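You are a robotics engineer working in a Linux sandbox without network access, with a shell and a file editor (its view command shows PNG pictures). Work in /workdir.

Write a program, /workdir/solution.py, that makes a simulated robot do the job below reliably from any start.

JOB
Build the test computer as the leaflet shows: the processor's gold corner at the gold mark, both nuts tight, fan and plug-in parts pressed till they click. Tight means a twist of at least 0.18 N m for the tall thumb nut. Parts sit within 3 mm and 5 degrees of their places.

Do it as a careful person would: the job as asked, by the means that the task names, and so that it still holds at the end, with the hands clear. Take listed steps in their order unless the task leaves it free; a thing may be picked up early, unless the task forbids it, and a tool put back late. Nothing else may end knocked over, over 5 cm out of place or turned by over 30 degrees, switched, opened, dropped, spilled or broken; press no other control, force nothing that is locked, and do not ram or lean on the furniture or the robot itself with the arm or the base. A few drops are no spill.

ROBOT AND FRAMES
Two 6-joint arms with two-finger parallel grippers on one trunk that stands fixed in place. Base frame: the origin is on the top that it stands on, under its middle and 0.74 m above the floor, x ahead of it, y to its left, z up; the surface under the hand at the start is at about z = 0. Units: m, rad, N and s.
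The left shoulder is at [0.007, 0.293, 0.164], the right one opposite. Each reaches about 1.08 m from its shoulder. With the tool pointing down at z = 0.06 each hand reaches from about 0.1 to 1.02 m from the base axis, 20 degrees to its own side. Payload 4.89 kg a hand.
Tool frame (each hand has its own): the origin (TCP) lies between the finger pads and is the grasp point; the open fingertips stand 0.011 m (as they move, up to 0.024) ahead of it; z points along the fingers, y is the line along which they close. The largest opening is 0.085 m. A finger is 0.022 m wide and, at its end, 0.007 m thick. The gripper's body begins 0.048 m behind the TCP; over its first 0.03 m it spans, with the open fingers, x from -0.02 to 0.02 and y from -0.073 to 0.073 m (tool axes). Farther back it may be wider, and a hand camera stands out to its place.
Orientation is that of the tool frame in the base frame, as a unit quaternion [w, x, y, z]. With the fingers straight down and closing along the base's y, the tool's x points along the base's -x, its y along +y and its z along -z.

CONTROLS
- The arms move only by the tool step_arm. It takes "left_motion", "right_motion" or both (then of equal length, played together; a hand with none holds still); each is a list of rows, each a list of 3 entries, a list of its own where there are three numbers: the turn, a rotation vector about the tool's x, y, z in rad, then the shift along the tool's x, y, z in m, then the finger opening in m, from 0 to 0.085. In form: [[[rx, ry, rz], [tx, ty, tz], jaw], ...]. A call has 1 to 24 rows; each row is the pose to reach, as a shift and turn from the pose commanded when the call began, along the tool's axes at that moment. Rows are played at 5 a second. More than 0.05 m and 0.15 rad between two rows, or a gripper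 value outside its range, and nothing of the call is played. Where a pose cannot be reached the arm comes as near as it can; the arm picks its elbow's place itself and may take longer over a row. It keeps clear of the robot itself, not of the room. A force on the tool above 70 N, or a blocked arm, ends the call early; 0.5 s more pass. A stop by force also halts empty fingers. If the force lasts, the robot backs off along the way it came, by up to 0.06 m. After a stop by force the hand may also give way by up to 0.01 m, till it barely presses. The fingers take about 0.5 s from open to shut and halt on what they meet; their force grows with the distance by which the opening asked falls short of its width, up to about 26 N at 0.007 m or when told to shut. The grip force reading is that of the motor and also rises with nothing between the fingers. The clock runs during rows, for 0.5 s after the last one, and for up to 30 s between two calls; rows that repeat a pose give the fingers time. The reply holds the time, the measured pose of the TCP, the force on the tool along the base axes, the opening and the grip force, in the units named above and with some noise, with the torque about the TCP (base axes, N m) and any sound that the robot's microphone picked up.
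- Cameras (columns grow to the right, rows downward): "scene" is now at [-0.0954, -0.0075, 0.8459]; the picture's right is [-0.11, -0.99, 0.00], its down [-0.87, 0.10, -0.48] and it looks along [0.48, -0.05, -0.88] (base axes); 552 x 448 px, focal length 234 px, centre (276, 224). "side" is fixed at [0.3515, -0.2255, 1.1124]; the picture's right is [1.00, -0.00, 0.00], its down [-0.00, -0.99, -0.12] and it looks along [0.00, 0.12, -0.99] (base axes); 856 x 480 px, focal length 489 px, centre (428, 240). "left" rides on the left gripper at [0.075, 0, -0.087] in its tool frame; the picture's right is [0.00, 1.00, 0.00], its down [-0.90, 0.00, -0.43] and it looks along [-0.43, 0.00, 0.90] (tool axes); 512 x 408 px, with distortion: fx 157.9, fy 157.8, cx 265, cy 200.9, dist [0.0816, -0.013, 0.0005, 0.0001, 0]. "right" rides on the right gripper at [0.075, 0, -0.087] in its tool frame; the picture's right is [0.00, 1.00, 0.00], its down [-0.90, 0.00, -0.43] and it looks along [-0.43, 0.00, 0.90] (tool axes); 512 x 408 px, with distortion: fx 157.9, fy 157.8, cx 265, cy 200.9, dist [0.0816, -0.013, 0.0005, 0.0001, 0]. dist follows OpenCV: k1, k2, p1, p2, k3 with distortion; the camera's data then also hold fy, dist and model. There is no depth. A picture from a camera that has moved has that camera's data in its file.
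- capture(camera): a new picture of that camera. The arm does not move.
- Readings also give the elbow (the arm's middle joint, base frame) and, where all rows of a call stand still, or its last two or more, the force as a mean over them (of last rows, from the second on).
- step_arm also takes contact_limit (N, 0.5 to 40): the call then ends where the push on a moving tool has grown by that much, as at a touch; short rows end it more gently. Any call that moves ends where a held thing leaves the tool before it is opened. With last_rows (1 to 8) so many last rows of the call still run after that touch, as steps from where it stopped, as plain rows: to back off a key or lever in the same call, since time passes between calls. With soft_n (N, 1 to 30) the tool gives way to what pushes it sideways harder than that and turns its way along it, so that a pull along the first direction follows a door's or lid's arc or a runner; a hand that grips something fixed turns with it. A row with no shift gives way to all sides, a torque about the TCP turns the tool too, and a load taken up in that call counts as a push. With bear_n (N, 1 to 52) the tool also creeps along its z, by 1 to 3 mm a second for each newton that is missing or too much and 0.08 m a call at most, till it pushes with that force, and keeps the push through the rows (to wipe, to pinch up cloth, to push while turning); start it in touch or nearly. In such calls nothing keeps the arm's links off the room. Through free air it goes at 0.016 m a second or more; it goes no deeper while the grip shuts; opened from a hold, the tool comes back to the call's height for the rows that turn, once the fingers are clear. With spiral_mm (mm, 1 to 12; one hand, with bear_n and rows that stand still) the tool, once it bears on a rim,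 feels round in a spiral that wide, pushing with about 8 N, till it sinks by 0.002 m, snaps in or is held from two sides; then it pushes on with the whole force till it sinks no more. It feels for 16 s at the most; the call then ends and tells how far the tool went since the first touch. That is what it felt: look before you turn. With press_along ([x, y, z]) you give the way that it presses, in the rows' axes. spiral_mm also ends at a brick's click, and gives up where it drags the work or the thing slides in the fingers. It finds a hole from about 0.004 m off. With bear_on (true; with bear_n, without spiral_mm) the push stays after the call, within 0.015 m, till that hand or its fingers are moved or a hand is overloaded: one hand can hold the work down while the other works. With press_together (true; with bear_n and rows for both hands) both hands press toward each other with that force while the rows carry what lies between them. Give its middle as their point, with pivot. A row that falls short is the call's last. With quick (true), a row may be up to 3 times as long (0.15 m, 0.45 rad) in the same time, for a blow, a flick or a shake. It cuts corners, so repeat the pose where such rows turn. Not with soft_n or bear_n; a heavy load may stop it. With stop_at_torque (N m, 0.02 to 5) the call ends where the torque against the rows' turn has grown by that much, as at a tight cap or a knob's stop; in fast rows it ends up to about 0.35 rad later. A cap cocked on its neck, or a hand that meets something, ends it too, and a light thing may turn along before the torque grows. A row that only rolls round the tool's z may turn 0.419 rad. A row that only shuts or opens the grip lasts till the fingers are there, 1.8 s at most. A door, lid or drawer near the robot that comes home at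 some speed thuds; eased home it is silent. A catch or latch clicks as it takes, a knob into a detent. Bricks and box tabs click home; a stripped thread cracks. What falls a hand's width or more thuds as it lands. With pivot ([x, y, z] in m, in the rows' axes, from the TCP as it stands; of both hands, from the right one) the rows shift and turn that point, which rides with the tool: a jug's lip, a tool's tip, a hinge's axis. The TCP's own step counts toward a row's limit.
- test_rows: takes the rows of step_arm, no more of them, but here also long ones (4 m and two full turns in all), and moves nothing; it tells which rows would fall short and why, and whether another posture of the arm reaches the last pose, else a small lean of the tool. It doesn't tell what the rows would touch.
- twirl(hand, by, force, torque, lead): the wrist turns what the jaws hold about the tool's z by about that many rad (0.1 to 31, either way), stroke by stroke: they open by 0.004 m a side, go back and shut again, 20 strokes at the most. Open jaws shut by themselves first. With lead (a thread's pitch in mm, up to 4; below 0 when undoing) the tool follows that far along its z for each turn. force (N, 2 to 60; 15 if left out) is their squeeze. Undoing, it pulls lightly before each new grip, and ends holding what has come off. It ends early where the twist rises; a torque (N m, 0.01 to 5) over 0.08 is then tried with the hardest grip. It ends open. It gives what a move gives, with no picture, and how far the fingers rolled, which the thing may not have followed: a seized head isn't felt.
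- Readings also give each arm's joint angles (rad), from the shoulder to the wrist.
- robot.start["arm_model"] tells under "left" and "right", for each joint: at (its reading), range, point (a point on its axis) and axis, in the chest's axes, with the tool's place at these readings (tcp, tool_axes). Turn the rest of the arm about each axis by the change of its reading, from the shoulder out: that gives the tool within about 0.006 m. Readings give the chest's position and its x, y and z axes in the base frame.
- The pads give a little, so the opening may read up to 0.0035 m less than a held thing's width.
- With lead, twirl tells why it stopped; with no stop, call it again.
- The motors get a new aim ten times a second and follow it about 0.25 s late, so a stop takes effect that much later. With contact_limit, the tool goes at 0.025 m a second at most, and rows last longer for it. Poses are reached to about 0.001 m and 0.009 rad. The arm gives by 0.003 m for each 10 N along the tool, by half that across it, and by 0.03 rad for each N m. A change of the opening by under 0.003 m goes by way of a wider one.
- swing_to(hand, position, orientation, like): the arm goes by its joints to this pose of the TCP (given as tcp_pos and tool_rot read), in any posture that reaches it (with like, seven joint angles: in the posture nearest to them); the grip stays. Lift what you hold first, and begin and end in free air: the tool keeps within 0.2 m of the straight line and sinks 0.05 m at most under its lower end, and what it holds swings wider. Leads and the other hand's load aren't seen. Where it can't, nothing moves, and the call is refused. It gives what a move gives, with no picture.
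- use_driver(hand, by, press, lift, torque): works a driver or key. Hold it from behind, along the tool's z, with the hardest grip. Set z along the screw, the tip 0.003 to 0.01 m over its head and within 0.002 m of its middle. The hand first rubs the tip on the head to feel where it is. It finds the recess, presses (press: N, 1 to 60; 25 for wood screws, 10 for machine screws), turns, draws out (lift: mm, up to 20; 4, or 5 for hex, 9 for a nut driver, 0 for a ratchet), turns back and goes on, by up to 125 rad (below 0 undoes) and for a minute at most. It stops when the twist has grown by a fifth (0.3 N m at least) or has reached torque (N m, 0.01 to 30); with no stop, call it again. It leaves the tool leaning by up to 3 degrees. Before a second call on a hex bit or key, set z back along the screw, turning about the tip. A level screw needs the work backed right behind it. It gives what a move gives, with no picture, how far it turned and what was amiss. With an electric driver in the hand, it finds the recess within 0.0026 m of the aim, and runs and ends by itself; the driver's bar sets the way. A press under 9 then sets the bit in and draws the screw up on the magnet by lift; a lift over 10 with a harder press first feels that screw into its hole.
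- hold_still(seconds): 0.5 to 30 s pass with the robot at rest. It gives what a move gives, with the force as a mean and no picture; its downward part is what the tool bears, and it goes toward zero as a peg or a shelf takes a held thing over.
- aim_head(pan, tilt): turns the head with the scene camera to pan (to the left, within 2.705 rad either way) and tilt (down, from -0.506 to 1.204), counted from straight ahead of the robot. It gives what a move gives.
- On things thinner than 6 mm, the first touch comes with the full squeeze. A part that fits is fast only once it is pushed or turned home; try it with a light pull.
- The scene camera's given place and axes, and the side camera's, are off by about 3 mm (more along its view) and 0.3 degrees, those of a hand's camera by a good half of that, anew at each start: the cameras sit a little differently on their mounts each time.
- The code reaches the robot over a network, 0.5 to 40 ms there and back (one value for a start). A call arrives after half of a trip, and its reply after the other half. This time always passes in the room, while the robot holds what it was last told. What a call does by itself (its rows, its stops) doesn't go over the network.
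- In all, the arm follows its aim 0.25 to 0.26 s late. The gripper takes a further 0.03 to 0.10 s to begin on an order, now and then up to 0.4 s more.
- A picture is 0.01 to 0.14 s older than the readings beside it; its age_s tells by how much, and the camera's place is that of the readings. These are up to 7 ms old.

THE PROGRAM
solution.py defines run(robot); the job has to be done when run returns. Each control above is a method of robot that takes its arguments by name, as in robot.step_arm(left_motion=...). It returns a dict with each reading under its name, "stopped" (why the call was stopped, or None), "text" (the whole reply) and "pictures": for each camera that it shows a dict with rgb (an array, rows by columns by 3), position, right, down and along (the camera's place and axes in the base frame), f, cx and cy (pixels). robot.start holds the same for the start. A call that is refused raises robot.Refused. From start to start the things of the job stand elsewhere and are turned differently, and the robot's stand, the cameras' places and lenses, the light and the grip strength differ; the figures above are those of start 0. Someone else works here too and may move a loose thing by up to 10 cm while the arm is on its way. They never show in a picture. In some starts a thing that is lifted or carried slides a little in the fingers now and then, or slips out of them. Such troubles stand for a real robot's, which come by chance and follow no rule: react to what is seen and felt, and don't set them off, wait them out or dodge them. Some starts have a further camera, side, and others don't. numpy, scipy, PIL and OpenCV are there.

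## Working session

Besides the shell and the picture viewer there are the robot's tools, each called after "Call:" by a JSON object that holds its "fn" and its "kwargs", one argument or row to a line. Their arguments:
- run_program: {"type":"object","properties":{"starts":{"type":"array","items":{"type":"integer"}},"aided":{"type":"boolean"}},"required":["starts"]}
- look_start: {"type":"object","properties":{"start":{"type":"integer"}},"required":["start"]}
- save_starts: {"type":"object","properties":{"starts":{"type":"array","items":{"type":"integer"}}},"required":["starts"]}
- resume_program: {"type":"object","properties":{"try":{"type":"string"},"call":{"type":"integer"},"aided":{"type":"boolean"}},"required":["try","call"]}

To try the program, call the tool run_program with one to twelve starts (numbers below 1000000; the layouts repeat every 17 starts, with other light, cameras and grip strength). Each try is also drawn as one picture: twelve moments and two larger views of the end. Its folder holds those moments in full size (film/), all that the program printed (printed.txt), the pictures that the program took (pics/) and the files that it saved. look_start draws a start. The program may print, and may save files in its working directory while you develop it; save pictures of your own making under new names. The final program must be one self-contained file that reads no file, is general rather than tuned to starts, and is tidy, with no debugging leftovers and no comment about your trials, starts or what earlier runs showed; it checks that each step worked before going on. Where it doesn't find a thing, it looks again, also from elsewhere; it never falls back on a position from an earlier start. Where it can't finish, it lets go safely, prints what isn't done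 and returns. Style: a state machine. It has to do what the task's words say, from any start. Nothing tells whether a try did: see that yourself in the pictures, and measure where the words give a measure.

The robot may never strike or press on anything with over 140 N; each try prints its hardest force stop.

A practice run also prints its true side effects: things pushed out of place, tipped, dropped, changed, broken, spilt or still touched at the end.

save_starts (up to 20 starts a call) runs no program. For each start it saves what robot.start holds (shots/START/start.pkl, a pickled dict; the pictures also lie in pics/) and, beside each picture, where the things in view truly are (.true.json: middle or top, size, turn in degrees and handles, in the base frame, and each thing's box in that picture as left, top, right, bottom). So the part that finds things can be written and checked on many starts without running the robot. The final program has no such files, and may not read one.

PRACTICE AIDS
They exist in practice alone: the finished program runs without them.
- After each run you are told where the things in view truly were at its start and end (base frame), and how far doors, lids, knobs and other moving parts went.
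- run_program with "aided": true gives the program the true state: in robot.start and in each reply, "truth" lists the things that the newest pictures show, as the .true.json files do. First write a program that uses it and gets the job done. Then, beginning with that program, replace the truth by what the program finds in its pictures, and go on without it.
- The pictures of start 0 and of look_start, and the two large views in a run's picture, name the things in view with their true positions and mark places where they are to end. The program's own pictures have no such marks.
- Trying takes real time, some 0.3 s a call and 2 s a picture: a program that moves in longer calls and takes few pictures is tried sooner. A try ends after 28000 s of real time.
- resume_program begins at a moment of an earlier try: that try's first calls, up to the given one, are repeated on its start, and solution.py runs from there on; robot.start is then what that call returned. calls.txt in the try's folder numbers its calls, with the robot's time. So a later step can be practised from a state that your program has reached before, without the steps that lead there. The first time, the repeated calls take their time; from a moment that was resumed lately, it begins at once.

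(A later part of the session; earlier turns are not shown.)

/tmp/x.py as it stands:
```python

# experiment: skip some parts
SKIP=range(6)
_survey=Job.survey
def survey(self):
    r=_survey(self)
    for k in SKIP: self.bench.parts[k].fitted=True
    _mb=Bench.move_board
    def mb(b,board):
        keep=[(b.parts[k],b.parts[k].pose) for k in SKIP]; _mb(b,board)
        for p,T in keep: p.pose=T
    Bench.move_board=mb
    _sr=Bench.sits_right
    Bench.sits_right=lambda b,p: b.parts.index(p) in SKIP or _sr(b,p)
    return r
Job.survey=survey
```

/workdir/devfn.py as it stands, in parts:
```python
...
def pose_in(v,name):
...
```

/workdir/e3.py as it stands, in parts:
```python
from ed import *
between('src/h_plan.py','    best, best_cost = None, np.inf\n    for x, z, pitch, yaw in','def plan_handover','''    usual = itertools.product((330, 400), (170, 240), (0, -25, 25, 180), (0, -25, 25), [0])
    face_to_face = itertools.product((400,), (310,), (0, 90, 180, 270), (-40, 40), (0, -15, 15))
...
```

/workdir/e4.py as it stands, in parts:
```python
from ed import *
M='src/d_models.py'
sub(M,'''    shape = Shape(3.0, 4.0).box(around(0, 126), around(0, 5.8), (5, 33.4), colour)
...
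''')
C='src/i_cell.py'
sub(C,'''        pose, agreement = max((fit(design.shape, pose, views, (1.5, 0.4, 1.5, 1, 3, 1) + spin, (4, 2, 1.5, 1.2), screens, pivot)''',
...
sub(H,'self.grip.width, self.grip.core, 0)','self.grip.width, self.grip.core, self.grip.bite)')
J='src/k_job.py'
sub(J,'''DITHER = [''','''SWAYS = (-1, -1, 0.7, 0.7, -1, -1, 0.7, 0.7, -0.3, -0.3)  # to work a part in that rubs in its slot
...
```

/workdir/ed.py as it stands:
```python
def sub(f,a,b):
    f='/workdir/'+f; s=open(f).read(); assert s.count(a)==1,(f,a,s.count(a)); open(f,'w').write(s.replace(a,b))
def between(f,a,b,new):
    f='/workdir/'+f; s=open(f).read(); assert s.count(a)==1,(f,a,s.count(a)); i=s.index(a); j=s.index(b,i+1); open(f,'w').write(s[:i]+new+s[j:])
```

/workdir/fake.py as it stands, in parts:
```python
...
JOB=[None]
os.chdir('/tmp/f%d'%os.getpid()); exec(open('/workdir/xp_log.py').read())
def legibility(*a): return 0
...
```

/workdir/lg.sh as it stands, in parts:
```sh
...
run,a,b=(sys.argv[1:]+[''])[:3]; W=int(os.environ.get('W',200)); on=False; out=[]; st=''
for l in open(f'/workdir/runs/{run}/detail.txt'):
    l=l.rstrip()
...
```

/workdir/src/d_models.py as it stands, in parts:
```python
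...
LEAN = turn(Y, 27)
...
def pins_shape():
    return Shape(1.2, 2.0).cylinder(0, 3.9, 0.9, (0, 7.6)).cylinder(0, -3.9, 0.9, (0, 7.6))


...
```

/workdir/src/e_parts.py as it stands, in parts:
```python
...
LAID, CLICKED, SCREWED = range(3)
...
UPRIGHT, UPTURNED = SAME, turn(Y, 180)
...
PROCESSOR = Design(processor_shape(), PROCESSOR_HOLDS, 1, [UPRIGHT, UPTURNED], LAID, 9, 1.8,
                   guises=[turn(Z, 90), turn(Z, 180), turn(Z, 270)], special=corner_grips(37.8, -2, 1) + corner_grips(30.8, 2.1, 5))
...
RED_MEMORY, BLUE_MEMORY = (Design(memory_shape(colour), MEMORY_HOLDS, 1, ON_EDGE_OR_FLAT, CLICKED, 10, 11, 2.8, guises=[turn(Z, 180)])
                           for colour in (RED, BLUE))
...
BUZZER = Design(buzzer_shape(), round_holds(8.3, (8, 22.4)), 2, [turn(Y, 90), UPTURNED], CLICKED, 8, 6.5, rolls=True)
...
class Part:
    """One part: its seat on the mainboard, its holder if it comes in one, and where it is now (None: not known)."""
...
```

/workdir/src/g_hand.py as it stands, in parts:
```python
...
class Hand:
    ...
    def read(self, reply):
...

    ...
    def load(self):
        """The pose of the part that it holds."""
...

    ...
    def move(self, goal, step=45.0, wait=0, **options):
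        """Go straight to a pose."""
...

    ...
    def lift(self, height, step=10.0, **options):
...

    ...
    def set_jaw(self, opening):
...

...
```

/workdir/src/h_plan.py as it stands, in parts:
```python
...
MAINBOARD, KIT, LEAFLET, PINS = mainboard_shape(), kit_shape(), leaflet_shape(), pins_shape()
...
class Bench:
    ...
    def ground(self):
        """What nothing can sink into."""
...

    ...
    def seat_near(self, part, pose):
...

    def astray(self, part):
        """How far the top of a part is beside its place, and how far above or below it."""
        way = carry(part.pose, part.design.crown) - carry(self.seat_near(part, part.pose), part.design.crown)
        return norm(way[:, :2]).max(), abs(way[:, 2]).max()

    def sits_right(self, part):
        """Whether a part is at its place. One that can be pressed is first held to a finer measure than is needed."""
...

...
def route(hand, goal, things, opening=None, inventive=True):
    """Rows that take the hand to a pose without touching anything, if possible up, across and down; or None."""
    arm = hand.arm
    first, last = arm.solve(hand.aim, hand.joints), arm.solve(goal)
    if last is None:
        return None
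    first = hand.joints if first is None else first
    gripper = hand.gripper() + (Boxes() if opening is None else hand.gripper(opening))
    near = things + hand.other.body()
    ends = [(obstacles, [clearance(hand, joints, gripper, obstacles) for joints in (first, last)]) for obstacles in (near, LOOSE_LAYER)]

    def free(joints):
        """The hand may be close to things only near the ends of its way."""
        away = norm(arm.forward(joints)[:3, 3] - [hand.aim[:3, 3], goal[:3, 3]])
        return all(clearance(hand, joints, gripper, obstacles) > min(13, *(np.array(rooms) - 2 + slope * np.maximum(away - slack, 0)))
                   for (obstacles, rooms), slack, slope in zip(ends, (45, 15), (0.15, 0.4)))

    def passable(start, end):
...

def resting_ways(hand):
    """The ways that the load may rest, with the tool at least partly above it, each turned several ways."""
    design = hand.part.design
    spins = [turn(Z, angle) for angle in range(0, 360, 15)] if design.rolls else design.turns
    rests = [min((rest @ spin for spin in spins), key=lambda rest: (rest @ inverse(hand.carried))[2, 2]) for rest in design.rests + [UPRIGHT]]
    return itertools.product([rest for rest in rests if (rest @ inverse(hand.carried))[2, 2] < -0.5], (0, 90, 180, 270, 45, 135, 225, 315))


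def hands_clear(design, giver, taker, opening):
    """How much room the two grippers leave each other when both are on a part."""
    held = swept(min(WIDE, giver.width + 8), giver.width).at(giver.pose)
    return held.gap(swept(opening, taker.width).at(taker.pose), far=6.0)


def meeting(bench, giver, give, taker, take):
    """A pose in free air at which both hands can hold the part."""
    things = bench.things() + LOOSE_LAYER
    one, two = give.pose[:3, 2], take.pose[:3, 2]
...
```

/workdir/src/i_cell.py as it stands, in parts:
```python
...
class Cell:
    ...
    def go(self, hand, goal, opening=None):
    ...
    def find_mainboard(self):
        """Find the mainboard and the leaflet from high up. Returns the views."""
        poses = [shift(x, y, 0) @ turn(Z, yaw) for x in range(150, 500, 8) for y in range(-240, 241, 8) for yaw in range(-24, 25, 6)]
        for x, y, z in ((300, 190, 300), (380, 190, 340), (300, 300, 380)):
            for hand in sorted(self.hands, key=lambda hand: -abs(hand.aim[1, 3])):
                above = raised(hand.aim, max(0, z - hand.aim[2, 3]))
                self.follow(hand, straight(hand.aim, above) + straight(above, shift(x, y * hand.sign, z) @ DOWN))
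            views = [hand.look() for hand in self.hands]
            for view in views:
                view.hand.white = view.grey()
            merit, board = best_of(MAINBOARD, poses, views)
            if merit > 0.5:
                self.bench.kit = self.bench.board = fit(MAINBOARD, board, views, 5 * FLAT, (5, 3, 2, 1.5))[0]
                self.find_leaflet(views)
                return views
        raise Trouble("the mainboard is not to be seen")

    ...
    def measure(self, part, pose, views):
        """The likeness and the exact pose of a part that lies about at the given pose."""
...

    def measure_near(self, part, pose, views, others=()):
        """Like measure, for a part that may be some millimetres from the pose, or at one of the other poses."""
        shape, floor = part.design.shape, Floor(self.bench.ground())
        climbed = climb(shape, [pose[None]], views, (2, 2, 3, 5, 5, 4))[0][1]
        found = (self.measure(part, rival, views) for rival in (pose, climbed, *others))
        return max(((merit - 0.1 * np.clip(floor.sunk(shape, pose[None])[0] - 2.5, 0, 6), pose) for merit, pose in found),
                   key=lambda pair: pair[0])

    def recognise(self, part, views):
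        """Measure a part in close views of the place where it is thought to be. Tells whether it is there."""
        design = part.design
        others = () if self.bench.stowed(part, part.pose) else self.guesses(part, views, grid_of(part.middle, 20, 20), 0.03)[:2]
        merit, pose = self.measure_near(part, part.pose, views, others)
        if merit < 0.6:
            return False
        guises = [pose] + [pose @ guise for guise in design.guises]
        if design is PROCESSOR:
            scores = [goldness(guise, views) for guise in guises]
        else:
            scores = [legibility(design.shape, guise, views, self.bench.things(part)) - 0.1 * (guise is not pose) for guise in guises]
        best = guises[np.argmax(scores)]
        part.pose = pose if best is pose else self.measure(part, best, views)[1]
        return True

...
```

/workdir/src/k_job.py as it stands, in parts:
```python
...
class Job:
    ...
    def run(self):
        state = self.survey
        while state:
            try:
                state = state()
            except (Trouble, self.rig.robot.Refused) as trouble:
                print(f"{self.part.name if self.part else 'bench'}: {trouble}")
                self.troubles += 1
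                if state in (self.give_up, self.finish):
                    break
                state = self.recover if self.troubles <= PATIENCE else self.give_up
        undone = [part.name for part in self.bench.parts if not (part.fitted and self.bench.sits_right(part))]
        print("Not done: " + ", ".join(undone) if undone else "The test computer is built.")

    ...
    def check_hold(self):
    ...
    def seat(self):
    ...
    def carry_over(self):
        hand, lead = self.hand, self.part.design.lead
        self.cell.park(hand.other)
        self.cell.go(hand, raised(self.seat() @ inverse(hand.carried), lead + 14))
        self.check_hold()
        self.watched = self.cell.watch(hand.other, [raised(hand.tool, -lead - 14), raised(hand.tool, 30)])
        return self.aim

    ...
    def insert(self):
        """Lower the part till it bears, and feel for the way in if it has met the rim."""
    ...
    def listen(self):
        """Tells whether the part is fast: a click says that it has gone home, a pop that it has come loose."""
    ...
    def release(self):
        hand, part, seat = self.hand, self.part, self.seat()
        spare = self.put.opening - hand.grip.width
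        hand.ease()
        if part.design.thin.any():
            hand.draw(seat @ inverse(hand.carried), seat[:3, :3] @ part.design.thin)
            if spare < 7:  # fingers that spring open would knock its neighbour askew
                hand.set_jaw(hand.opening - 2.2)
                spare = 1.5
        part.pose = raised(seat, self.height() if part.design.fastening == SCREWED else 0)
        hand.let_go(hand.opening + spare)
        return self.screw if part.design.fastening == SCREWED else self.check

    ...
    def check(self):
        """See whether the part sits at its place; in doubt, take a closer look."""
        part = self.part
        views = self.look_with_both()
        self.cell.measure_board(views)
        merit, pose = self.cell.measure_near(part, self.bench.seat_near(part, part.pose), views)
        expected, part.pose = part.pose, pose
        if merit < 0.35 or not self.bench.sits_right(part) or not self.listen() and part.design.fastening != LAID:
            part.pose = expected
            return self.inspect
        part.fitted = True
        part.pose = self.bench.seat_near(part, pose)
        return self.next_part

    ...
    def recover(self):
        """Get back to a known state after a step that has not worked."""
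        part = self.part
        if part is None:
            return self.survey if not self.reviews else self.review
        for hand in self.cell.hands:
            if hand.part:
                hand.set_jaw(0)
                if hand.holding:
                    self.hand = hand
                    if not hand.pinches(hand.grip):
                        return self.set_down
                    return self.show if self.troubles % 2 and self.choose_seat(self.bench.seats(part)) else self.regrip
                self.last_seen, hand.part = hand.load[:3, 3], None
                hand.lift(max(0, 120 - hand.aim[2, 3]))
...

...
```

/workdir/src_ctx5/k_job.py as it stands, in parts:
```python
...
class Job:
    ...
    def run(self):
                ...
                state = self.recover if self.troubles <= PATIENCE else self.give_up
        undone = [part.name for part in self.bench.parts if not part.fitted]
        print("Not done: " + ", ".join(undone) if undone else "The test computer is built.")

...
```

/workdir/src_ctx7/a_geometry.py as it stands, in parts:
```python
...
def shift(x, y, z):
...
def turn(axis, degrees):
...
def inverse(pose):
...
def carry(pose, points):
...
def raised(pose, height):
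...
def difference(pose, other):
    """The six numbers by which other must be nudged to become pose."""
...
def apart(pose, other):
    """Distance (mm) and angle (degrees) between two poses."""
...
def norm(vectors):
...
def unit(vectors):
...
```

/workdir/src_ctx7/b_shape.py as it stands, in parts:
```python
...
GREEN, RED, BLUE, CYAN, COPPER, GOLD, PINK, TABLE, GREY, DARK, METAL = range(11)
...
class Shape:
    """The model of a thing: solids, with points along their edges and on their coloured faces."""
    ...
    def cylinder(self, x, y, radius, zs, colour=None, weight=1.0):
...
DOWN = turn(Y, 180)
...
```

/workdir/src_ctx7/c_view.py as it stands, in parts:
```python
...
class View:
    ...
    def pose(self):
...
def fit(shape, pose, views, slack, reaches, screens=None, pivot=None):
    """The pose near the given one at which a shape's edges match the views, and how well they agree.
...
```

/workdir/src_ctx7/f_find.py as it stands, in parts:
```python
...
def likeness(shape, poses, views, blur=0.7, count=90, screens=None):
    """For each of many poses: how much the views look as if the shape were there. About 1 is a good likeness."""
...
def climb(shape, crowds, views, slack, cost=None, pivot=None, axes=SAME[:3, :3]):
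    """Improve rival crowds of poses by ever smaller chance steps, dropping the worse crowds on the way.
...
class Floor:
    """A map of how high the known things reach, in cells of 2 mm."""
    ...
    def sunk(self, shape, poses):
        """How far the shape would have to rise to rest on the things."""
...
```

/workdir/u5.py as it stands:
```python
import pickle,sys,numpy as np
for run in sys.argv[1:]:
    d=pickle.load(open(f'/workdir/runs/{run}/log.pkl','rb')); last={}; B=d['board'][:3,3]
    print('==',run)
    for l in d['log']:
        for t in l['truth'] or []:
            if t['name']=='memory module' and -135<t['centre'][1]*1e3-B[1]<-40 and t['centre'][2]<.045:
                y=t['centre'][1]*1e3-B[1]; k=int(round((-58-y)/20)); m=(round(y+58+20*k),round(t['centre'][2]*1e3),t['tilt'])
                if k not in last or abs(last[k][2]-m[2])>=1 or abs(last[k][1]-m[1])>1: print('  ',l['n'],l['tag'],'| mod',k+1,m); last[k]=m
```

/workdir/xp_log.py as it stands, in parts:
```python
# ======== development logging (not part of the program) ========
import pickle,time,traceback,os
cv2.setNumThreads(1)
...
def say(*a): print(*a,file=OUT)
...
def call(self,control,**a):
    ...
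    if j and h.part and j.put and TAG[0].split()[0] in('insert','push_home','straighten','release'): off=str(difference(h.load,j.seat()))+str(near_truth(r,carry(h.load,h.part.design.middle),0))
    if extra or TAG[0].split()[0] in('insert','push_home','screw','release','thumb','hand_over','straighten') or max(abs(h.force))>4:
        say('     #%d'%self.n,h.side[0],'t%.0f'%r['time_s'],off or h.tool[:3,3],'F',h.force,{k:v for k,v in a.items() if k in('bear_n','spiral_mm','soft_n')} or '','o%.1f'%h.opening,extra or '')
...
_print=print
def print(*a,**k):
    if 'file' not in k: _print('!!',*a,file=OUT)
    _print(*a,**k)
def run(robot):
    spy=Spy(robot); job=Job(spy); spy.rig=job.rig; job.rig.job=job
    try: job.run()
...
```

```bash
cd /workdir; cat > /tmp/e.py <<'E'
import sys; sys.path.insert(0,'/workdir')
from ed import *
sub('src/d_models.py',"Shape(1.2, 2.0).cylinder(0, 3.9, 0.9, (0, 7.6)).cylinder(0, -3.9, 0.9, (0, 7.6))","Shape(1.2, 2.0).cylinder(0, 3.9, 0.9, (0, 7.6), DARK).cylinder(0, -3.9, 0.9, (0, 7.6), DARK)")
sub('src/h_plan.py',"""        return norm(way[:, :2]).max(), abs(way[:, 2]).max()
""","""        return norm(way[:, :2]).max(), max(way[:, 2].max(), -way[:, 2].min() - 1.2 * (part.design.fastening == CLICKED))
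""")
sub('src/h_plan.py',"""    first = hand.joints if first is None else first
""","""    first = hand.joints if first is None else first
    wrist = first[5] + (last[5] - first[5] + np.pi) % (2 * np.pi) - np.pi
    last[5] = wrist if abs(wrist) < 3.55 else last[5]
""")
between('src/h_plan.py',"def resting_ways(hand):","def hands_clear",'''def resting_ways(hand):
    """The ways that the load may rest, with the tool at least partly above it, each turned several ways.

    If there is none, the load is tilted and will settle when it is let go.
    """
    def pointing(rest):
        return (rest @ inverse(hand.carried))[:3, 2]

    design = hand.part.design
    spins = [turn(Z, angle) for angle in range(0, 360, 15)] if design.rolls else design.turns
    rests = [min((rest @ spin for spin in spins), key=lambda rest: pointing(rest)[2]) for rest in design.rests + [UPRIGHT]]
    best = min(rests, key=lambda rest: pointing(rest)[2])
    tilted = turn(unit(np.cross(Z, pointing(best))), np.degrees(np.arccos(np.clip(-pointing(best)[2], -1, 1))) - 45) @ best
    return itertools.product([rest for rest in rests if pointing(rest)[2] < -0.5] or [tilted], (0, 90, 180, 270, 45, 135, 225, 315))


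''')
between('src/i_cell.py',"    def measure_near(","    def recognise",'''    def measure_near(self, part, pose, views, others=()):
        """Like measure, for a part that may be some millimetres from the pose, or at one of the other poses."""
        shape, floor = part.design.shape, Floor(self.bench.ground())
        climbed = climb(shape, [pose[None]], views, (2, 2, 3, 5, 5, 4))[0][1]
        found = [self.measure(part, rival, views) for rival in (pose, climbed, *others)]
        merits = [merit - 0.1 * np.clip(floor.sunk(shape, pose[None])[0] - 2.5, 0, 6) for merit, pose in found]
        best = np.argmax(merits) if max(merits) > merits[0] + 0.08 else 0
        return merits[best], found[best][1]

    def convincing(self, part, merit, pose):
        """Whether a likeness shows that the part is there. In its seat a part stands out less, but little else looks like it."""
        seated = apart(pose, self.bench.seat_near(part, pose))[0] < 7
        return merit > (0.28 if seated and (part.fast or part.design not in (PROCESSOR, RED_MEMORY, BLUE_MEMORY)) else 0.6)

''')
sub('src/i_cell.py',"""        if merit < 0.6:
            return False
        guises""","""        if not self.convincing(part, merit, pose):
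            return False
        guises""")
sub('src/k_job.py',"""        if merit < 0.35 or not self.bench.sits_right(part) or not self.listen() and part.design.fastening != LAID:
""","""        if not ((self.listen() or part.design.fastening == LAID) and self.cell.convincing(part, merit, pose) and self.bench.sits_right(part)):
""")
sub('src/k_job.py',"""                if merit > 0.5:
                    part.pose = pose
""","""                if views and self.cell.convincing(part, merit, pose):
                    part.pose = pose
""")
sub('src/k_job.py',"""        self.cell.go(hand, raised(self.seat() @ inverse(hand.carried), lead + 14))
        self.check_hold()
""","""        above, droop = raised(self.seat() @ inverse(hand.carried), lead + 14), min(36, max(self.part.design.size) / 3)
        self.cell.go(hand, raised(above, droop))
        if hand.move(above, 9, contact_limit=4):  # it has swung in the fingers
            hand.lift(15)
        self.check_hold()
""")
sub('src/k_job.py',"""        for hand in self.cell.hands:
            if hand.part:
                hand.set_jaw(0)
""","""        for hand in self.cell.hands:
            if hand.force[2] > 6:
                hand.lift(25)
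            if hand.part:
                hand.set_jaw(0)
""")
sub('src/k_job.py',"""            except (Trouble, self.rig.robot.Refused) as trouble:
""","""            except Exception as trouble:  # a Trouble, a refused call, or sums that have no answer
""")
sub('src/k_job.py',"""        undone = [part.name for part in self.bench.parts if not (part.fitted and self.bench.sits_right(part))]
""","""        undone = [part.name for part in self.bench.parts if not part.fitted]
""")
s=open('/workdir/xp_log.py').read()
s=s.replace("    if 'file' not in k: _print('!!',*a,file=OUT)\n","    if 'file' not in k: _print('!!',*a,file=OUT)\n    e=sys.exc_info()[1]\n    if e is not None and not isinstance(e,Trouble): _print('!! BUG',traceback.format_exc()[-700:],file=OUT); _print('BUG',traceback.format_exc()[-400:])\n").replace("import pickle,","import sys,pickle,")
open('/workdir/xp_log.py','w').write(s)
E
python3 /tmp/e.py; sh mk.sh /tmp/x.py; python3 - <<'E'
exec(open('/workdir/dev.py').read())
V,rig,d=load('017_start10'); v=[v for v in V if v.tag=='show buzzer'][-1]; p,T=pose_in(v,'buzzer')
seen = fit(BUZZER.shape, T, [v], (2, 2, 2, 2, 2, 0.01), (4, 2, 1.5), pivot=T @ shift(*BUZZER.middle))[0]
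spins = np.array([turn(Z, angle) for angle in range(0, 180, 10)])
print(difference(seen,T),likeness(PINS, seen @ spins, [v]), np.degrees(np.arctan2(seen[1,0],seen[0,0])),[t for t in v.log['truth'] if 'buzzer' in t['name']])
h=rig.left; h.part=Part('m',RED_MEMORY,(0,0,0)); h.carried=inverse(DOWN@turn(Y,70)); r=next(iter(resting_ways(h)))[0]; print((r@inverse(h.carried))[:3,2])
E
W=170 sh lg.sh 017_start10 'inspect memory module 1' | grep -vE '^ #' | head -n 70
```

```text
[-1.03  0.71  0.28 -0.79 -0.06 -0.01] [-0.09 -0.15 -0.17 -0.16 -0.21 -0.2  -0.15 -0.14 -0.18 -0.13 -0.14 -0.16 -0.09 -0.03  0.04 -0.01 -0.01 -0.09] 0.019338803613317124 [{'name': 'buzzer', 'centre': [0.38, -0.03, 0.191], 'size': [0.017, 0.017, 0.023], 'yaw': -117.0, 'tilt': 2, 'foot_top_z': [0.18, 0.203]}]
[-0.71  0.   -0.71]
inspect memory module 1 #43 t47
judge memory module 1 #48 t82
 r w6 o22 c4.7+2.8 tip[0 0 21] z[-0.3 0 -0.9] y[0 1 0] -> r w6 o22 c4.7+3.3 tip[0 0 21] z[-0.3 0 -0.9] y[0 1 0]
show memory module 1 #56 t95
 load True [0 -0.1 0.7 0 0.1 0.1] [1.00, 1.08] e-t[-0.3 -0.6 -0.2] y-90 t0
insert memory module 1 #63 t103
check memory module 1 #75 t123
 measure memory module 1 1.05 [-0.3 0.1 0.2 0 0 0] [1.08, 0.73] tilt 0 e-t[0 0.2 -0.4] y-90 t0
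 measure memory module 1 1.05 [-0.5 0 0.7 0.3 -0.4 0.2] [1.08, 0.73] tilt 0 e-t[0 0.2 -0.4] y-90 t0
inspect memory module 2 #77 t123
judge memory module 2 #83 t130
 r w6 o22 c5.2+1.8 tip[0 0 27] z[0 0 -1] y[0 1 0] -> r w6 o9 c5.2+6.8 tip[0 0 27] z[0 0 -1] y[0 1 0]
show memory module 2 #91 t143
 load True [-0.5 -0.6 -0.1 1.3 0.4 -0] [0.95, 1.11] e-t[0.3 -0.4 -0.2] y-90 t1
insert memory module 2 #95 t149
check memory module 2 #105 t164
 measure memory module 2 0.99 [0.2 -0.2 0.5 0 0 0.1] [0.90, 0.38] tilt 0 e-t[0.1 -0.1 -0] y-90 t1
 measure memory module 2 0.64 [-0.4 -0.6 1.8 -1.9 0.1 0.1] [0.87, 0.01] tilt 0 e-t[0.1 -0.3 10] y-90 t1
inspect memory module 3 #107 t164
judge memory module 3 #114 t173
 r w6 o22 c8.3+2.5 tip[4 0 31] z[-0.3 0 -0.9] y[0 1 0] -> r w6 o9 c8.3+7.7 tip[4 0 31] z[-0.3 0 -0.9] y[0 1 0]
show memory module 3 #123 t191
 load True [-0.6 -1 -0.2 1.7 0.2 0.5] [1.09, 1.17] e-t[0.1 0.3 0.2] y-90 t1
insert memory module 3 #128 t198
check memory module 3 #139 t216
 measure memory module 3 0.99 [-0.1 0 0.6 0 0 -0.1] [0.98, 0.10] tilt 0 e-t[0.1 0.5 -0.9] y-90 t0
 measure memory module 3 0.99 [1.3 -0.9 0.2 -1.4 0 -0.2] [0.98, 0.10] tilt 0 e-t[0.1 0.5 -0.9] y-90 t0
inspect memory module 4 #141 t216
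judge memory module 4 #147 t224
 r w6 o22 c8.3+2.6 tip[4 0 31] z[-0.3 0 -0.9] y[0 1 0] -> r w6 o9 c8.3+7.6 tip[4 0 31] z[-0.3 0 -0.9] y[0 1 0]
show memory module 4 #158 t244
 load True [-0.5 -0.4 -0.1 0.2 0 -0.8] [0.71, 0.33] e-t[-0.1 0 -0.6] y-89 t3
insert memory module 4 #163 t251
check memory module 4 #182 t278
 measure memory module 4 0.78 [0 0.8 0.3 0 0 -0.3] [0.81, 0.23] tilt 0 e-t[0.2 0.1 -0.2] y-90 t2
 measure memory module 4 0.85 [-0.7 2.3 2.3 3.9 -0.6 0.7] [0.82, 0.06] tilt 0 e-t[-4.7 0 -14.2] y-90 t2
inspect network card #184 t278
judge network card #189 t286
 r w45 o61 c10.7+3.9 tip[-5 31 30] z[-0.9 -0.3 0] y[0 0 -1] -> l w12 o28 c3.4+2.3 tip[-2 -6 35] z[0 0 -1] y[1 0 0] PASS
hand_over network card #204 t309
 load True [-1.5 -0.9 1.6 1.5 -1.9 0.9] [0.75, 0.56] e-t[-1.2 -0.5 -0.5] y-172 t48
show network card #214 t328
 load True [0.5 -0.2 0.5 0.1 0 0.1] [0.20, 0.69] e-t[-0.1 -0.3 -0.6] y-90 t0
insert network card #221 t342
check network card #229 t354
 measure network card 0.58 [-0.3 1.2 0.8 -0.1 -0.1 -0.3] [0.31, 0.64] tilt 0 e-t[0.5 -0.2 -0.7] y-90 t0
 measure network card 0.58 [-0.4 0.9 -0.1 0.7 0.2 -0.6] [0.31, 0.64] tilt 0 e-t[0.5 -0.2 -0.7] y-90 t0
inspect buzzer #231 t354
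judge buzzer #237 t364
 l w17 o33 c8.3+2.2 tip[5 -1 4] z[1 -0.3 -0] y[0.3 1 -0] -> r w17 o33 c6.6+2.4 tip[0 0 16] z[0 0 -1] y[-1 0.3 0] PASS
hand_over buzzer #249 t391
 load True [-0.3 0 -0.7 0 0.3 -0.4] [1.02, 0.84] e-t[0.4 -0.2 0.3] y-164 t50
show buzzer #259 t407
 load True [-0.6 -0.3 0.4 0.1 -2.9 0] [1.34] e-t[0.4 0 0.4] y-117 t2
```

```bash
cd /workdir; python3 u5.py 017_start10 017_start13 017_start6 017_start2| cut -c1-220; W=170 sh lg.sh 017_start10 'insert memory module 4' 'check' | head -n 40;  grep -A8 '^release memory module 4' runs/017_start10/detail.txt | cut -c1-150
```

```text
== 017_start10
   76 check memory module 1 | mod 1 (0, 39, 0)
   106 check memory module 2 | mod 2 (0, 39, 1)
   140 check memory module 3 | mod 2 (0, 39, 0)
   140 check memory module 3 | mod 3 (0, 40, 0)
   183 check memory module 4 | mod 3 (3, 39, 9)
   183 check memory module 4 | mod 4 (1, 39, 2)
== 017_start13
   65 check memory module 1 | mod 1 (0, 39, 0)
   98 check memory module 2 | mod 1 (2, 39, 8)
   98 check memory module 2 | mod 2 (0, 39, 0)
   127 check memory module 3 | mod 1 (2, 39, 7)
   127 check memory module 3 | mod 2 (2, 39, 6)
   127 check memory module 3 | mod 3 (0, 39, 0)
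   163 check memory module 4 | mod 1 (1, 39, 6)
   163 check memory module 4 | mod 4 (0, 39, 0)
== 017_start6
   67 check memory module 1 | mod 1 (0, 39, 0)
   100 check memory module 2 | mod 2 (0, 40, 1)
   133 check memory module 3 | mod 3 (0, 39, 0)
   168 check memory module 4 | mod 4 (0, 39, 1)
   200 aim network card | mod 4 (0, 39, 0)
== 017_start2
   77 check memory module 1 | mod 1 (-1, 39, 0)
   107 check memory module 2 | mod 2 (-1, 39, 0)
   138 check memory module 3 | mod 3 (-1, 39, 1)
insert memory module 4 #163 t251
 #164 r [-0.4 -0.7 11.7 0.3 0.2 -0] e-t[-0.3 -0.1 -0.9] y-90 t3 F [0.4 0 0] o6.2
 #165 r [0 0.7 11.8 0 -0.1 -0.2] e-t[0 0.3 -0.7] y-90 t3 F [0.5 0.8 -0.2] o6.2
 #166 r [-0.9 1.1 11.4 -0.1 0 0.2] e-t[0.2 0.7 -0.1] y-90 t3 F [0 -0.5 -0.9] o6.2
 #167 r [-0.7 -0.9 12.3 -0.1 0 0.2] e-t[0.4 0.7 -0.2] y-90 t3 F [0.3 0 -1.2] o6.2
 #168 r [-0.9 0.7 12.1 0 0.1 -0.1] e-t[0.2 0.3 -0.5] y-90 t3 F [-0.7 0 -1.4] o6.2
 #169 r [-1.3 0.4 12.6 -0.1 -0.1 -0.1] e-t[-0.3 0.1 -0.9] y-90 t3 F [-0.1 0.3 0.2] o6.2
 #170 r [-1 0.1 12 -0.1 -0.1 -0.1] e-t[0 -0.2 -0.5] y-90 t2 F [-0.1 0.6 0.2] o6.2
 #171 r [-1.3 0.5 12 0 0.2 -0.1] e-t[-0.2 0.1 -0.5] y-90 t2 F [-0.1 0.1 -0.7] o6.2
 #172 r [0.3 0.7 10.8 0 0.1 -0.1] e-t[0.4 0.3 -0.8] y-90 t2 F [0.4 0.2 -0.7] o6.2
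 #173 r [-0.2 -0.1 7.2 0 0.1 -0.1] e-t[-0.1 0.5 -0.4] y-90 t2 F [0.1 0.7 -1.6] o6.2 ["TOUCH
 #174 r [-0.3 -0.1 6.3 0 0.2 -0.1] e-t[-0.2 0.5 -0.2] y-90 t2 F [-0.7 -0.1 2.8] {b5} o6.2
 #175 r [-0.2 0.3 4.6 -0.1 0.4 -0.1] e-t[0 0 -0.9] y-90 t2 F [0.8 -1.2 9.4] {b10} o6.2
 #176 r [-0.3 0.4 -0.1 -0.1 0.1 -0.1] e-t[-0.2 0.1 -0.7] y-90 t2 F [0.2 -1.4 11.9] {b16} o6.2 [heard: snap]
release memory module 4 #176 t272 real361
     #177 r t272 [-0.3  0.4 -0.1 -0.1  0.1 -0.1] e-t[-0.2  0.1 -0.7] y-90 t2 F [ 1.8 -0.8  5.7]  o6.2 
     #178 r t273 [-0.3  0.4 -0.1 -0.1  0.1 -0.1] e-t[-0.2  0.1 -0.7] y-90 t2 F [ 1.7 -0.6  7.1]  o6.2 
     #179 r t274 [-0.3  0.4 -0.1  0.3  0.1 -0. ] e-t[-0.2 -0.  -0.7] y-90 t2 F [1.5 1.1 5.7]  o6.2 
     #180 r t276 [-0.3  0.2 -0.   0.   0.1  0. ] e-t[-0.2 -0.2 -0.6] y-90 t2 F [0.2 0.1 0.5]  o6.2 
     #181 r t276 [-0.3  0.2 -0.1  0.   0.1  0. ] e-t[-0.2 -0.2 -0.7] y-90 t2 F [ 0.  -0.4  0. ]  o7.9 
     #182 r t278 [ 259.5 -102.5  116. ] F [0.3 0.4 0.6]  o7.9 
check memory module 4 #182 t278 real366
    board [0.13, -0.41, -0.03] [-0.07, 0.2, -0.03]
```

```bash
cd /workdir; cat > /tmp/e.py <<'E'
import sys; sys.path.insert(0,'/workdir')
from ed import *
sub('src/k_job.py',"""                hand.set_jaw(hand.opening - 2.2)
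                spare = 1.5
""","""                hand.set_jaw(hand.opening - 1)
                hand.lift(8, 4)
""")
sub('xp_log.py',"""    if extra or TAG[0].split()[0] in('insert'""","""    if j and j.bench.board is not None:
        lean={}
        for t in r.get('truth') or []:
            c=carry(inverse(j.bench.board),np.array(t['centre'])*1e3)
            if t['name']=='memory module' and abs(c[0]-2)<4 and c[2]<41.5 and -125<c[1]<-50: lean[int(round((-38-c[1])/20))]=t['tilt']
        old=self.__dict__.setdefault('lean',{})
        if any(abs(v-old.get(k,0))>=2 for k,v in lean.items()): old.update(lean); say('    LEAN #%d'%self.n,TAG[0],dict(sorted(old.items())))
    if extra or TAG[0].split()[0] in('insert'""")
E
python3 /tmp/e.py; sh mk.sh /tmp/x.py
```

```text
(no output)
```

Call:
{"fn": "run_program", "kwargs": {
  "starts": [2,6,10,13],
  "aided": true
}}

```text
start 2: the program ran to its end; ended at 761 s after 473 calls; force stops 0; side effects: none; picture: runs/018_start2/film.png
truly, at the start (base frame, m): salvaged processor middle [0.165, 0.105, 0.02], turned -90.0 degrees; copper block middle [0.165, 0.175, 0.022], turned -90.0 degrees; finned cooler middle [0.24, 0.14, 0.037], turned -90.0 degrees; backup battery middle [0.369, -0.217, 0.019], turned 96.0 degrees; tall thumb nut middle [0.343, 0.115, 0.027], turned 103.0 degrees; tall thumb nut middle [0.315, 0.165, 0.027], turned 90.0 degrees; cooling fan middle [0.189, 0.269, 0.022], turned 55.0 degrees; memory module middle [0.215, -0.314, 0.025], turned -90.0 degrees; memory module middle [0.215, -0.274, 0.025], turned -90.0 degrees; memory module middle [0.215, -0.354, 0.025], turned -90.0 degrees; memory module middle [0.215, -0.394, 0.025], turned -90.0 degrees; network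 card middle [0.387, -0.394, 0.014], turned 95.0 degrees; buzzer middle [0.086, -0.033, 0.009], turned 40.0 degrees; disk drive middle [0.35, 0.24, 0.058], turned -90.0 degrees; leaflet middle [0.577, -0.083, 0.133], turned -90.0 degrees; computer kitting board middle [0.275, -0.085, 0.016], turned -90.0 degrees
truly, at the end (base frame, m): salvaged processor middle [0.165, 0.105, 0.02], turned -90.0 degrees; copper block middle [0.165, 0.175, 0.022], turned -90.0 degrees; finned cooler middle [0.24, 0.14, 0.037], turned -90.0 degrees; backup battery middle [0.369, -0.217, 0.019], turned 96.0 degrees; tall thumb nut middle [0.343, 0.115, 0.027], turned 103.0 degrees; tall thumb nut middle [0.315, 0.165, 0.027], turned 90.0 degrees; cooling fan middle [0.189, 0.269, 0.022], turned 53.0 degrees; memory module middle [0.232, -0.143, 0.039], turned -90.0 degrees; memory module middle [0.232, -0.163, 0.039], turned -90.0 degrees; memory module middle [0.232, -0.183, 0.039], turned -90.0 degrees; memory module middle [0.232, -0.203, 0.039], turned -90.0 degrees; network card middle [0.196, -0.04, 0.049], turned -90.0 degrees; buzzer middle [0.473, -0.091, 0.009], turned 0.0 degrees; disk drive middle [0.35, 0.24, 0.058], turned -90.0 degrees; red thumb nut middle [0.275, 0.672, 0.083], turned -90.0 degrees; computer kitting board middle [0.275, -0.085, 0.016], turned -90.0 degrees
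memory module 2: it has slipped in the fingers, or out of them
memory module 2: it is not where it seemed to be
memory module 4: the right hand was stopped on its way
buzzer: the right hand was stopped on its way
buzzer: it is not where it seemed to be
buzzer: it is not where it seemed to be
buzzer: it is not where it seemed to be
buzzer: there is no room to take it
buzzer: there is no room to take it
buzzer: there is no room to take it
buzzer: there is no room to take it
buzzer: there is no room to take it
buzzer: there is no room to take it
buzzer: there is no room to take it
buzzer: there is no room to take it
buzzer: there is no room to take it
Not done: buzzer, battery, disk drive

start 6: the program ran to its end; ended at 797 s after 525 calls; force stops 0; side effects: none; picture: runs/018_start6/film.png
truly, at the start (base frame, m): salvaged processor middle [0.265, 0.105, 0.02], turned -90.0 degrees; copper block middle [0.265, 0.175, 0.022], turned -90.0 degrees; finned cooler middle [0.209, 0.267, 0.029], turned 159.0 degrees; backup battery middle [0.191, -0.292, 0.009], turned -75.0 degrees; tall thumb nut middle [0.449, 0.037, 0.027], turned -82.0 degrees; tall thumb nut middle [0.4, 0.184, 0.027], turned -180.0 degrees; cooling fan middle [0.336, 0.287, 0.019], turned -170.0 degrees; memory module middle [0.315, -0.314, 0.025], turned -90.0 degrees; memory module middle [0.315, -0.274, 0.025], turned -90.0 degrees; memory module middle [0.315, -0.354, 0.025], turned -90.0 degrees; memory module middle [0.315, -0.394, 0.025], turned -90.0 degrees; network card middle [0.495, -0.083, 0.014], turned 167.0 degrees; buzzer middle [0.543, 0.33, 0.012], turned -96.0 degrees; disk drive middle [0.45, 0.24, 0.058], turned -90.0 degrees; leaflet middle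 [0.669, -0.105, 0.133], turned -92.0 degrees; computer kitting board middle [0.375, -0.085, 0.016], turned -90.0 degrees
truly, at the end (base frame, m): salvaged processor middle [0.265, 0.105, 0.02], turned -90.0 degrees; copper block middle [0.265, 0.175, 0.022], turned -90.0 degrees; finned cooler middle [0.209, 0.268, 0.029], turned 159.0 degrees; backup battery middle [0.259, -0.05, 0.031], turned -90.0 degrees; tall thumb nut middle [0.449, 0.037, 0.027], turned -82.0 degrees; tall thumb nut middle [0.4, 0.184, 0.027], turned -180.0 degrees; cooling fan middle [0.336, 0.288, 0.019], turned -170.0 degrees; memory module middle [0.332, -0.143, 0.039], turned -90.0 degrees; memory module middle [0.332, -0.163, 0.04], turned -90.0 degrees; memory module middle [0.332, -0.183, 0.039], turned -90.0 degrees; memory module middle [0.332, -0.203, 0.039], turned -90.0 degrees; network card middle [0.295, -0.04, 0.049], turned -90.0 degrees; buzzer middle [0.269, -0.117, 0.033], turned -90.0 degrees; disk drive middle [0.358, 0.032, 0.07], turned -90.0 degrees; scrap tray middle [0.245, 0.595, 0.013], turned -92.0 degrees; red thumb nut middle [0.375, 0.672, 0.083], turned -90.0 degrees
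battery: the fingers did not close on it as they should
battery: it is not where it seemed to be
The test computer is built.

start 10: the program ran to its end; ended at 715 s after 473 calls; force stops 0; side effects: none; picture: runs/018_start10/film.png
truly, at the start (base frame, m): salvaged processor middle [0.165, 0.205, 0.02], turned -90.0 degrees; copper block middle [0.165, 0.275, 0.022], turned -90.0 degrees; finned cooler middle [0.093, -0.002, 0.019], turned -88.0 degrees; backup battery middle [0.29, -0.397, 0.011], turned -145.0 degrees; tall thumb nut middle [0.356, 0.199, 0.027], turned -37.0 degrees; tall thumb nut middle [0.383, 0.254, 0.027], turned -140.0 degrees; cooling fan middle [0.275, 0.406, 0.014], turned 144.0 degrees; memory module middle [0.215, -0.214, 0.025], turned -90.0 degrees; memory module middle [0.215, -0.174, 0.025], turned -90.0 degrees; memory module middle [0.215, -0.254, 0.025], turned -90.0 degrees; memory module middle [0.215, -0.294, 0.025], turned -90.0 degrees; network card middle [0.355, -0.221, 0.028], turned -80.0 degrees; buzzer middle [0.398, 0.152, 0.017], turned -36.0 degrees; disk drive middle [0.35, 0.34, 0.058], turned -90.0 degrees; leaflet middle [0.575, -0.051, 0.133], turned -88.0 degrees; computer kitting board middle [0.275, 0.015, 0.016], turned -90.0 degrees
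truly, at the end (base frame, m): salvaged processor middle [0.165, 0.205, 0.02], turned -90.0 degrees; copper block middle [0.165, 0.275, 0.022], turned -90.0 degrees; finned cooler middle [0.093, -0.002, 0.019], turned -88.0 degrees; backup battery middle [0.159, 0.05, 0.031], turned 90.0 degrees; tall thumb nut middle [0.356, 0.199, 0.027], turned -37.0 degrees; tall thumb nut middle [0.383, 0.254, 0.027], turned -140.0 degrees; cooling fan middle [0.275, 0.407, 0.014], turned 144.0 degrees; memory module middle [0.232, -0.043, 0.039], turned -90.0 degrees; memory module middle [0.232, -0.063, 0.039], turned -90.0 degrees; memory module middle [0.232, -0.083, 0.039], turned -90.0 degrees; memory module middle [0.232, -0.103, 0.039], turned -90.0 degrees; network card middle [0.195, 0.06, 0.049], turned -90.0 degrees; buzzer middle [0.169, -0.018, 0.033], turned 90.0 degrees; disk drive middle [0.258, 0.132, 0.07], turned -89.0 degrees; computer test bed middle [0.23, 0.015, 0.031], turned -90.0 degrees; computer kitting board middle [0.275, 0.015, 0.016], turned -90.0 degrees
The test computer is built.

start 13: the program ran to its end; ended at 383 s after 215 calls; force stops 0; side effects: none; picture: runs/018_start13/film.png
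truly, at the start (base frame, m): salvaged processor middle [0.265, 0.105, 0.02], turned -90.0 degrees; copper block middle [0.265, 0.175, 0.022], turned -90.0 degrees; finned cooler middle [0.208, 0.306, 0.024], turned -9.0 degrees; backup battery middle [0.498, -0.174, 0.019], turned 96.0 degrees; tall thumb nut middle [0.367, 0.129, 0.027], turned -157.0 degrees; tall thumb nut middle [0.374, 0.19, 0.027], turned -55.0 degrees; cooling fan middle [0.345, 0.341, 0.008], turned 8.0 degrees; memory module middle [0.315, -0.314, 0.025], turned -90.0 degrees; memory module middle [0.315, -0.274, 0.025], turned -90.0 degrees; memory module middle [0.315, -0.354, 0.025], turned -90.0 degrees; memory module middle [0.315, -0.394, 0.025], turned -90.0 degrees; network card middle [0.529, -0.076, 0.007], turned 78.0 degrees; buzzer middle [0.552, 0.153, 0.009], turned 146.0 degrees; disk drive middle [0.45, 0.24, 0.058], turned -90.0 degrees; leaflet middle [0.676, -0.106, 0.133], turned -89.0 degrees; computer kitting board middle [0.375, -0.085, 0.016], turned -90.0 degrees
truly, at the end (base frame, m): salvaged processor middle [0.265, 0.105, 0.02], turned -90.0 degrees; copper block middle [0.265, 0.175, 0.022], turned -90.0 degrees; finned cooler middle [0.209, 0.307, 0.024], turned -8.0 degrees; backup battery middle [0.498, -0.174, 0.019], turned 96.0 degrees; tall thumb nut middle [0.368, 0.129, 0.027], turned -157.0 degrees; tall thumb nut middle [0.374, 0.19, 0.027], turned -55.0 degrees; cooling fan middle [0.345, 0.341, 0.008], turned 8.0 degrees; memory module middle [0.332, -0.143, 0.039], turned -90.0 degrees; memory module middle [0.332, -0.163, 0.039], turned -90.0 degrees; memory module middle [0.332, -0.183, 0.039], turned -90.0 degrees; memory module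 middle [0.332, -0.203, 0.039], turned -90.0 degrees; network card middle [0.127, -0.106, 0.006], turned -90.0 degrees; buzzer middle [0.552, 0.153, 0.009], turned 146.0 degrees; disk drive middle [0.45, 0.24, 0.058], turned -90.0 degrees; scrap tray middle [0.245, 0.595, 0.013], turned -92.0 degrees; red thumb nut middle [0.375, 0.672, 0.083], turned -90.0 degrees
network card: the right hand was stopped on its way
network card: the right hand was stopped on its way
network card: the right hand was stopped on its way
network card: the right hand was stopped on its way
network card: the right hand was stopped on its way
network card: the right hand was stopped on its way
network card: the right hand was stopped on its way
network card: the right hand was stopped on its way
network card: the right hand was stopped on its way
network card: the right hand was stopped on its way
network card: the right hand was stopped on its way
network card: the right hand was stopped on its way
network card: the right hand was stopped on its way
Not done: network card, buzzer, battery, disk drive
```

```bash
cd /workdir; grep -h -E 'LEAN|pins' runs/018*/detail.txt | cut -c1-140; echo; W=200 sh lg.sh 018_start13 'inspect network card' | head -n 40
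```

```text
    pins True 178.0 est yaw 28  e-t[ 0.3 -3.4 -4.5] y114 t1
    LEAN #132 release memory module 3 {1: 1, 2: 0, 3: 3}
    LEAN #137 push_home memory module 2 {1: 0, 2: 2}
    LEAN #157 thumb memory module 2 {1: 0, 2: 4}
    LEAN #158 thumb memory module 2 {1: 0, 2: 2}
    LEAN #268 release memory module 4 {1: 0, 2: 1, 3: 0, 4: 2}
    LEAN #74 push_home memory module 1 {1: 2}
    LEAN #75 push_home memory module 1 {1: 0}
    pins True 38.0 est yaw -112  e-t[ 0.6 -0.1 -0.1] y154 t1
    pins True 0.0 est yaw -180  e-t[ 0.9 -3.2 -4.6] y-102 t2

inspect network card #165 t260
judge network card #171 t270
 r w45 o61 c12.6+2.8 tip[-3 33 30] z[-1 0 -0] y[0 0 -1] -> l w12 o28 c3.4+2.7 tip[-2 -6 35] z[0 0 -1] y[1 0 0] PASS
hand_over network card #181 t290
 #182 r [634.8 -153.3 678.5] F [0.3 -0.1 -0.1] o45.1
 #183 r [306 -188.9 128.1] F [-0.3 -0.2 0.2] o45.1
 #184 r [355.1 -77.4 191.7] F [0.1 -0.7 -0.9] o45.1 [right hand out of reach, approached as far as the arm can: row 11 (row 11: joint 6 at its end (1 is at the shoulder); short by 0.02 m and 0.14 rad)
!! network card: the right hand was stopped on its way
recover network card #184 t303
regrip network card #185 t304
hand_over network card #185 t304
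 #186 r [515.2 -17.8 431.3] F [-0.4 -0.2 0.2] o45.1
 #187 r [485.6 -11.2 381.1] F [-0.3 0.2 0.2] o45.1 [right hand out of reach, approached as far as the arm can: row 3 (row 3: joint 6 at its end (1 is at the shoulder); short by 0.028 m and 0.07 rad)]
!! network card: the right hand was stopped on its way
recover network card #187 t311
regrip network card #188 t312
hand_over network card #188 t312
 #189 r [483.5 -34.4 326.2] F [0.7 0 0] o45.0 [right hand out of reach, approached as far as the arm can: row 14 (row 14: joint 6 at its end (1 is at the shoulder); short by 0.009 m and 0.035 rad)]
!! network card: the right hand was stopped on its way
recover network card #189 t316
regrip network card #190 t317
hand_over network card #190 t317
 #191 r [379.1 -4.1 293.1] F [0.3 0.2 -0.5] o45.0 [right hand out of reach, approached as far as the arm can: row 8 (row 8: joint 6 at its end (1 is at the shoulder); short by 0.013 m and 0.07 rad)]
!! network card: the right hand was stopped on its way
recover network card #191 t320
regrip network card #192 t321
hand_over network card #192 t321
 #193 r [374 -38.4 385.9] F [-0.3 -0.4 0.1] o45.0 [right hand out of reach, approached as far as the arm can: row 13 (row 13: joint 6 at its end (1 is at the shoulder); short by 0.025 m and 0.07 rad)]
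!! network card: the right hand was stopped on its way
recover network card #193 t325
regrip network card #194 t326
hand_over network card #194 t326
 #195 r [353.8 -33.6 268.7] F [0.3 -0.1 0.2] o45.0 [right hand out of reach, approached as far as the arm can: row 9 (row 9: joint 6 at its end (1 is at the shoulder); short by 0.012 m and 0.14 rad)]
!! network card: the right hand was stopped on its way
recover network card #195 t329
regrip network card #196 t330
hand_over network card #196 t330
 #197 r [489.7 26 406.4] F [0.6 -0.6 -0.2] o45.0 [right hand out of reach, approached as far as the arm can: row 18 (row 18: joint 6 at its end (1 is at the shoulder); short by 0.01 m and 0.017 rad)]
!! network card: the right hand was stopped on its way
recover network card #197 t335
```

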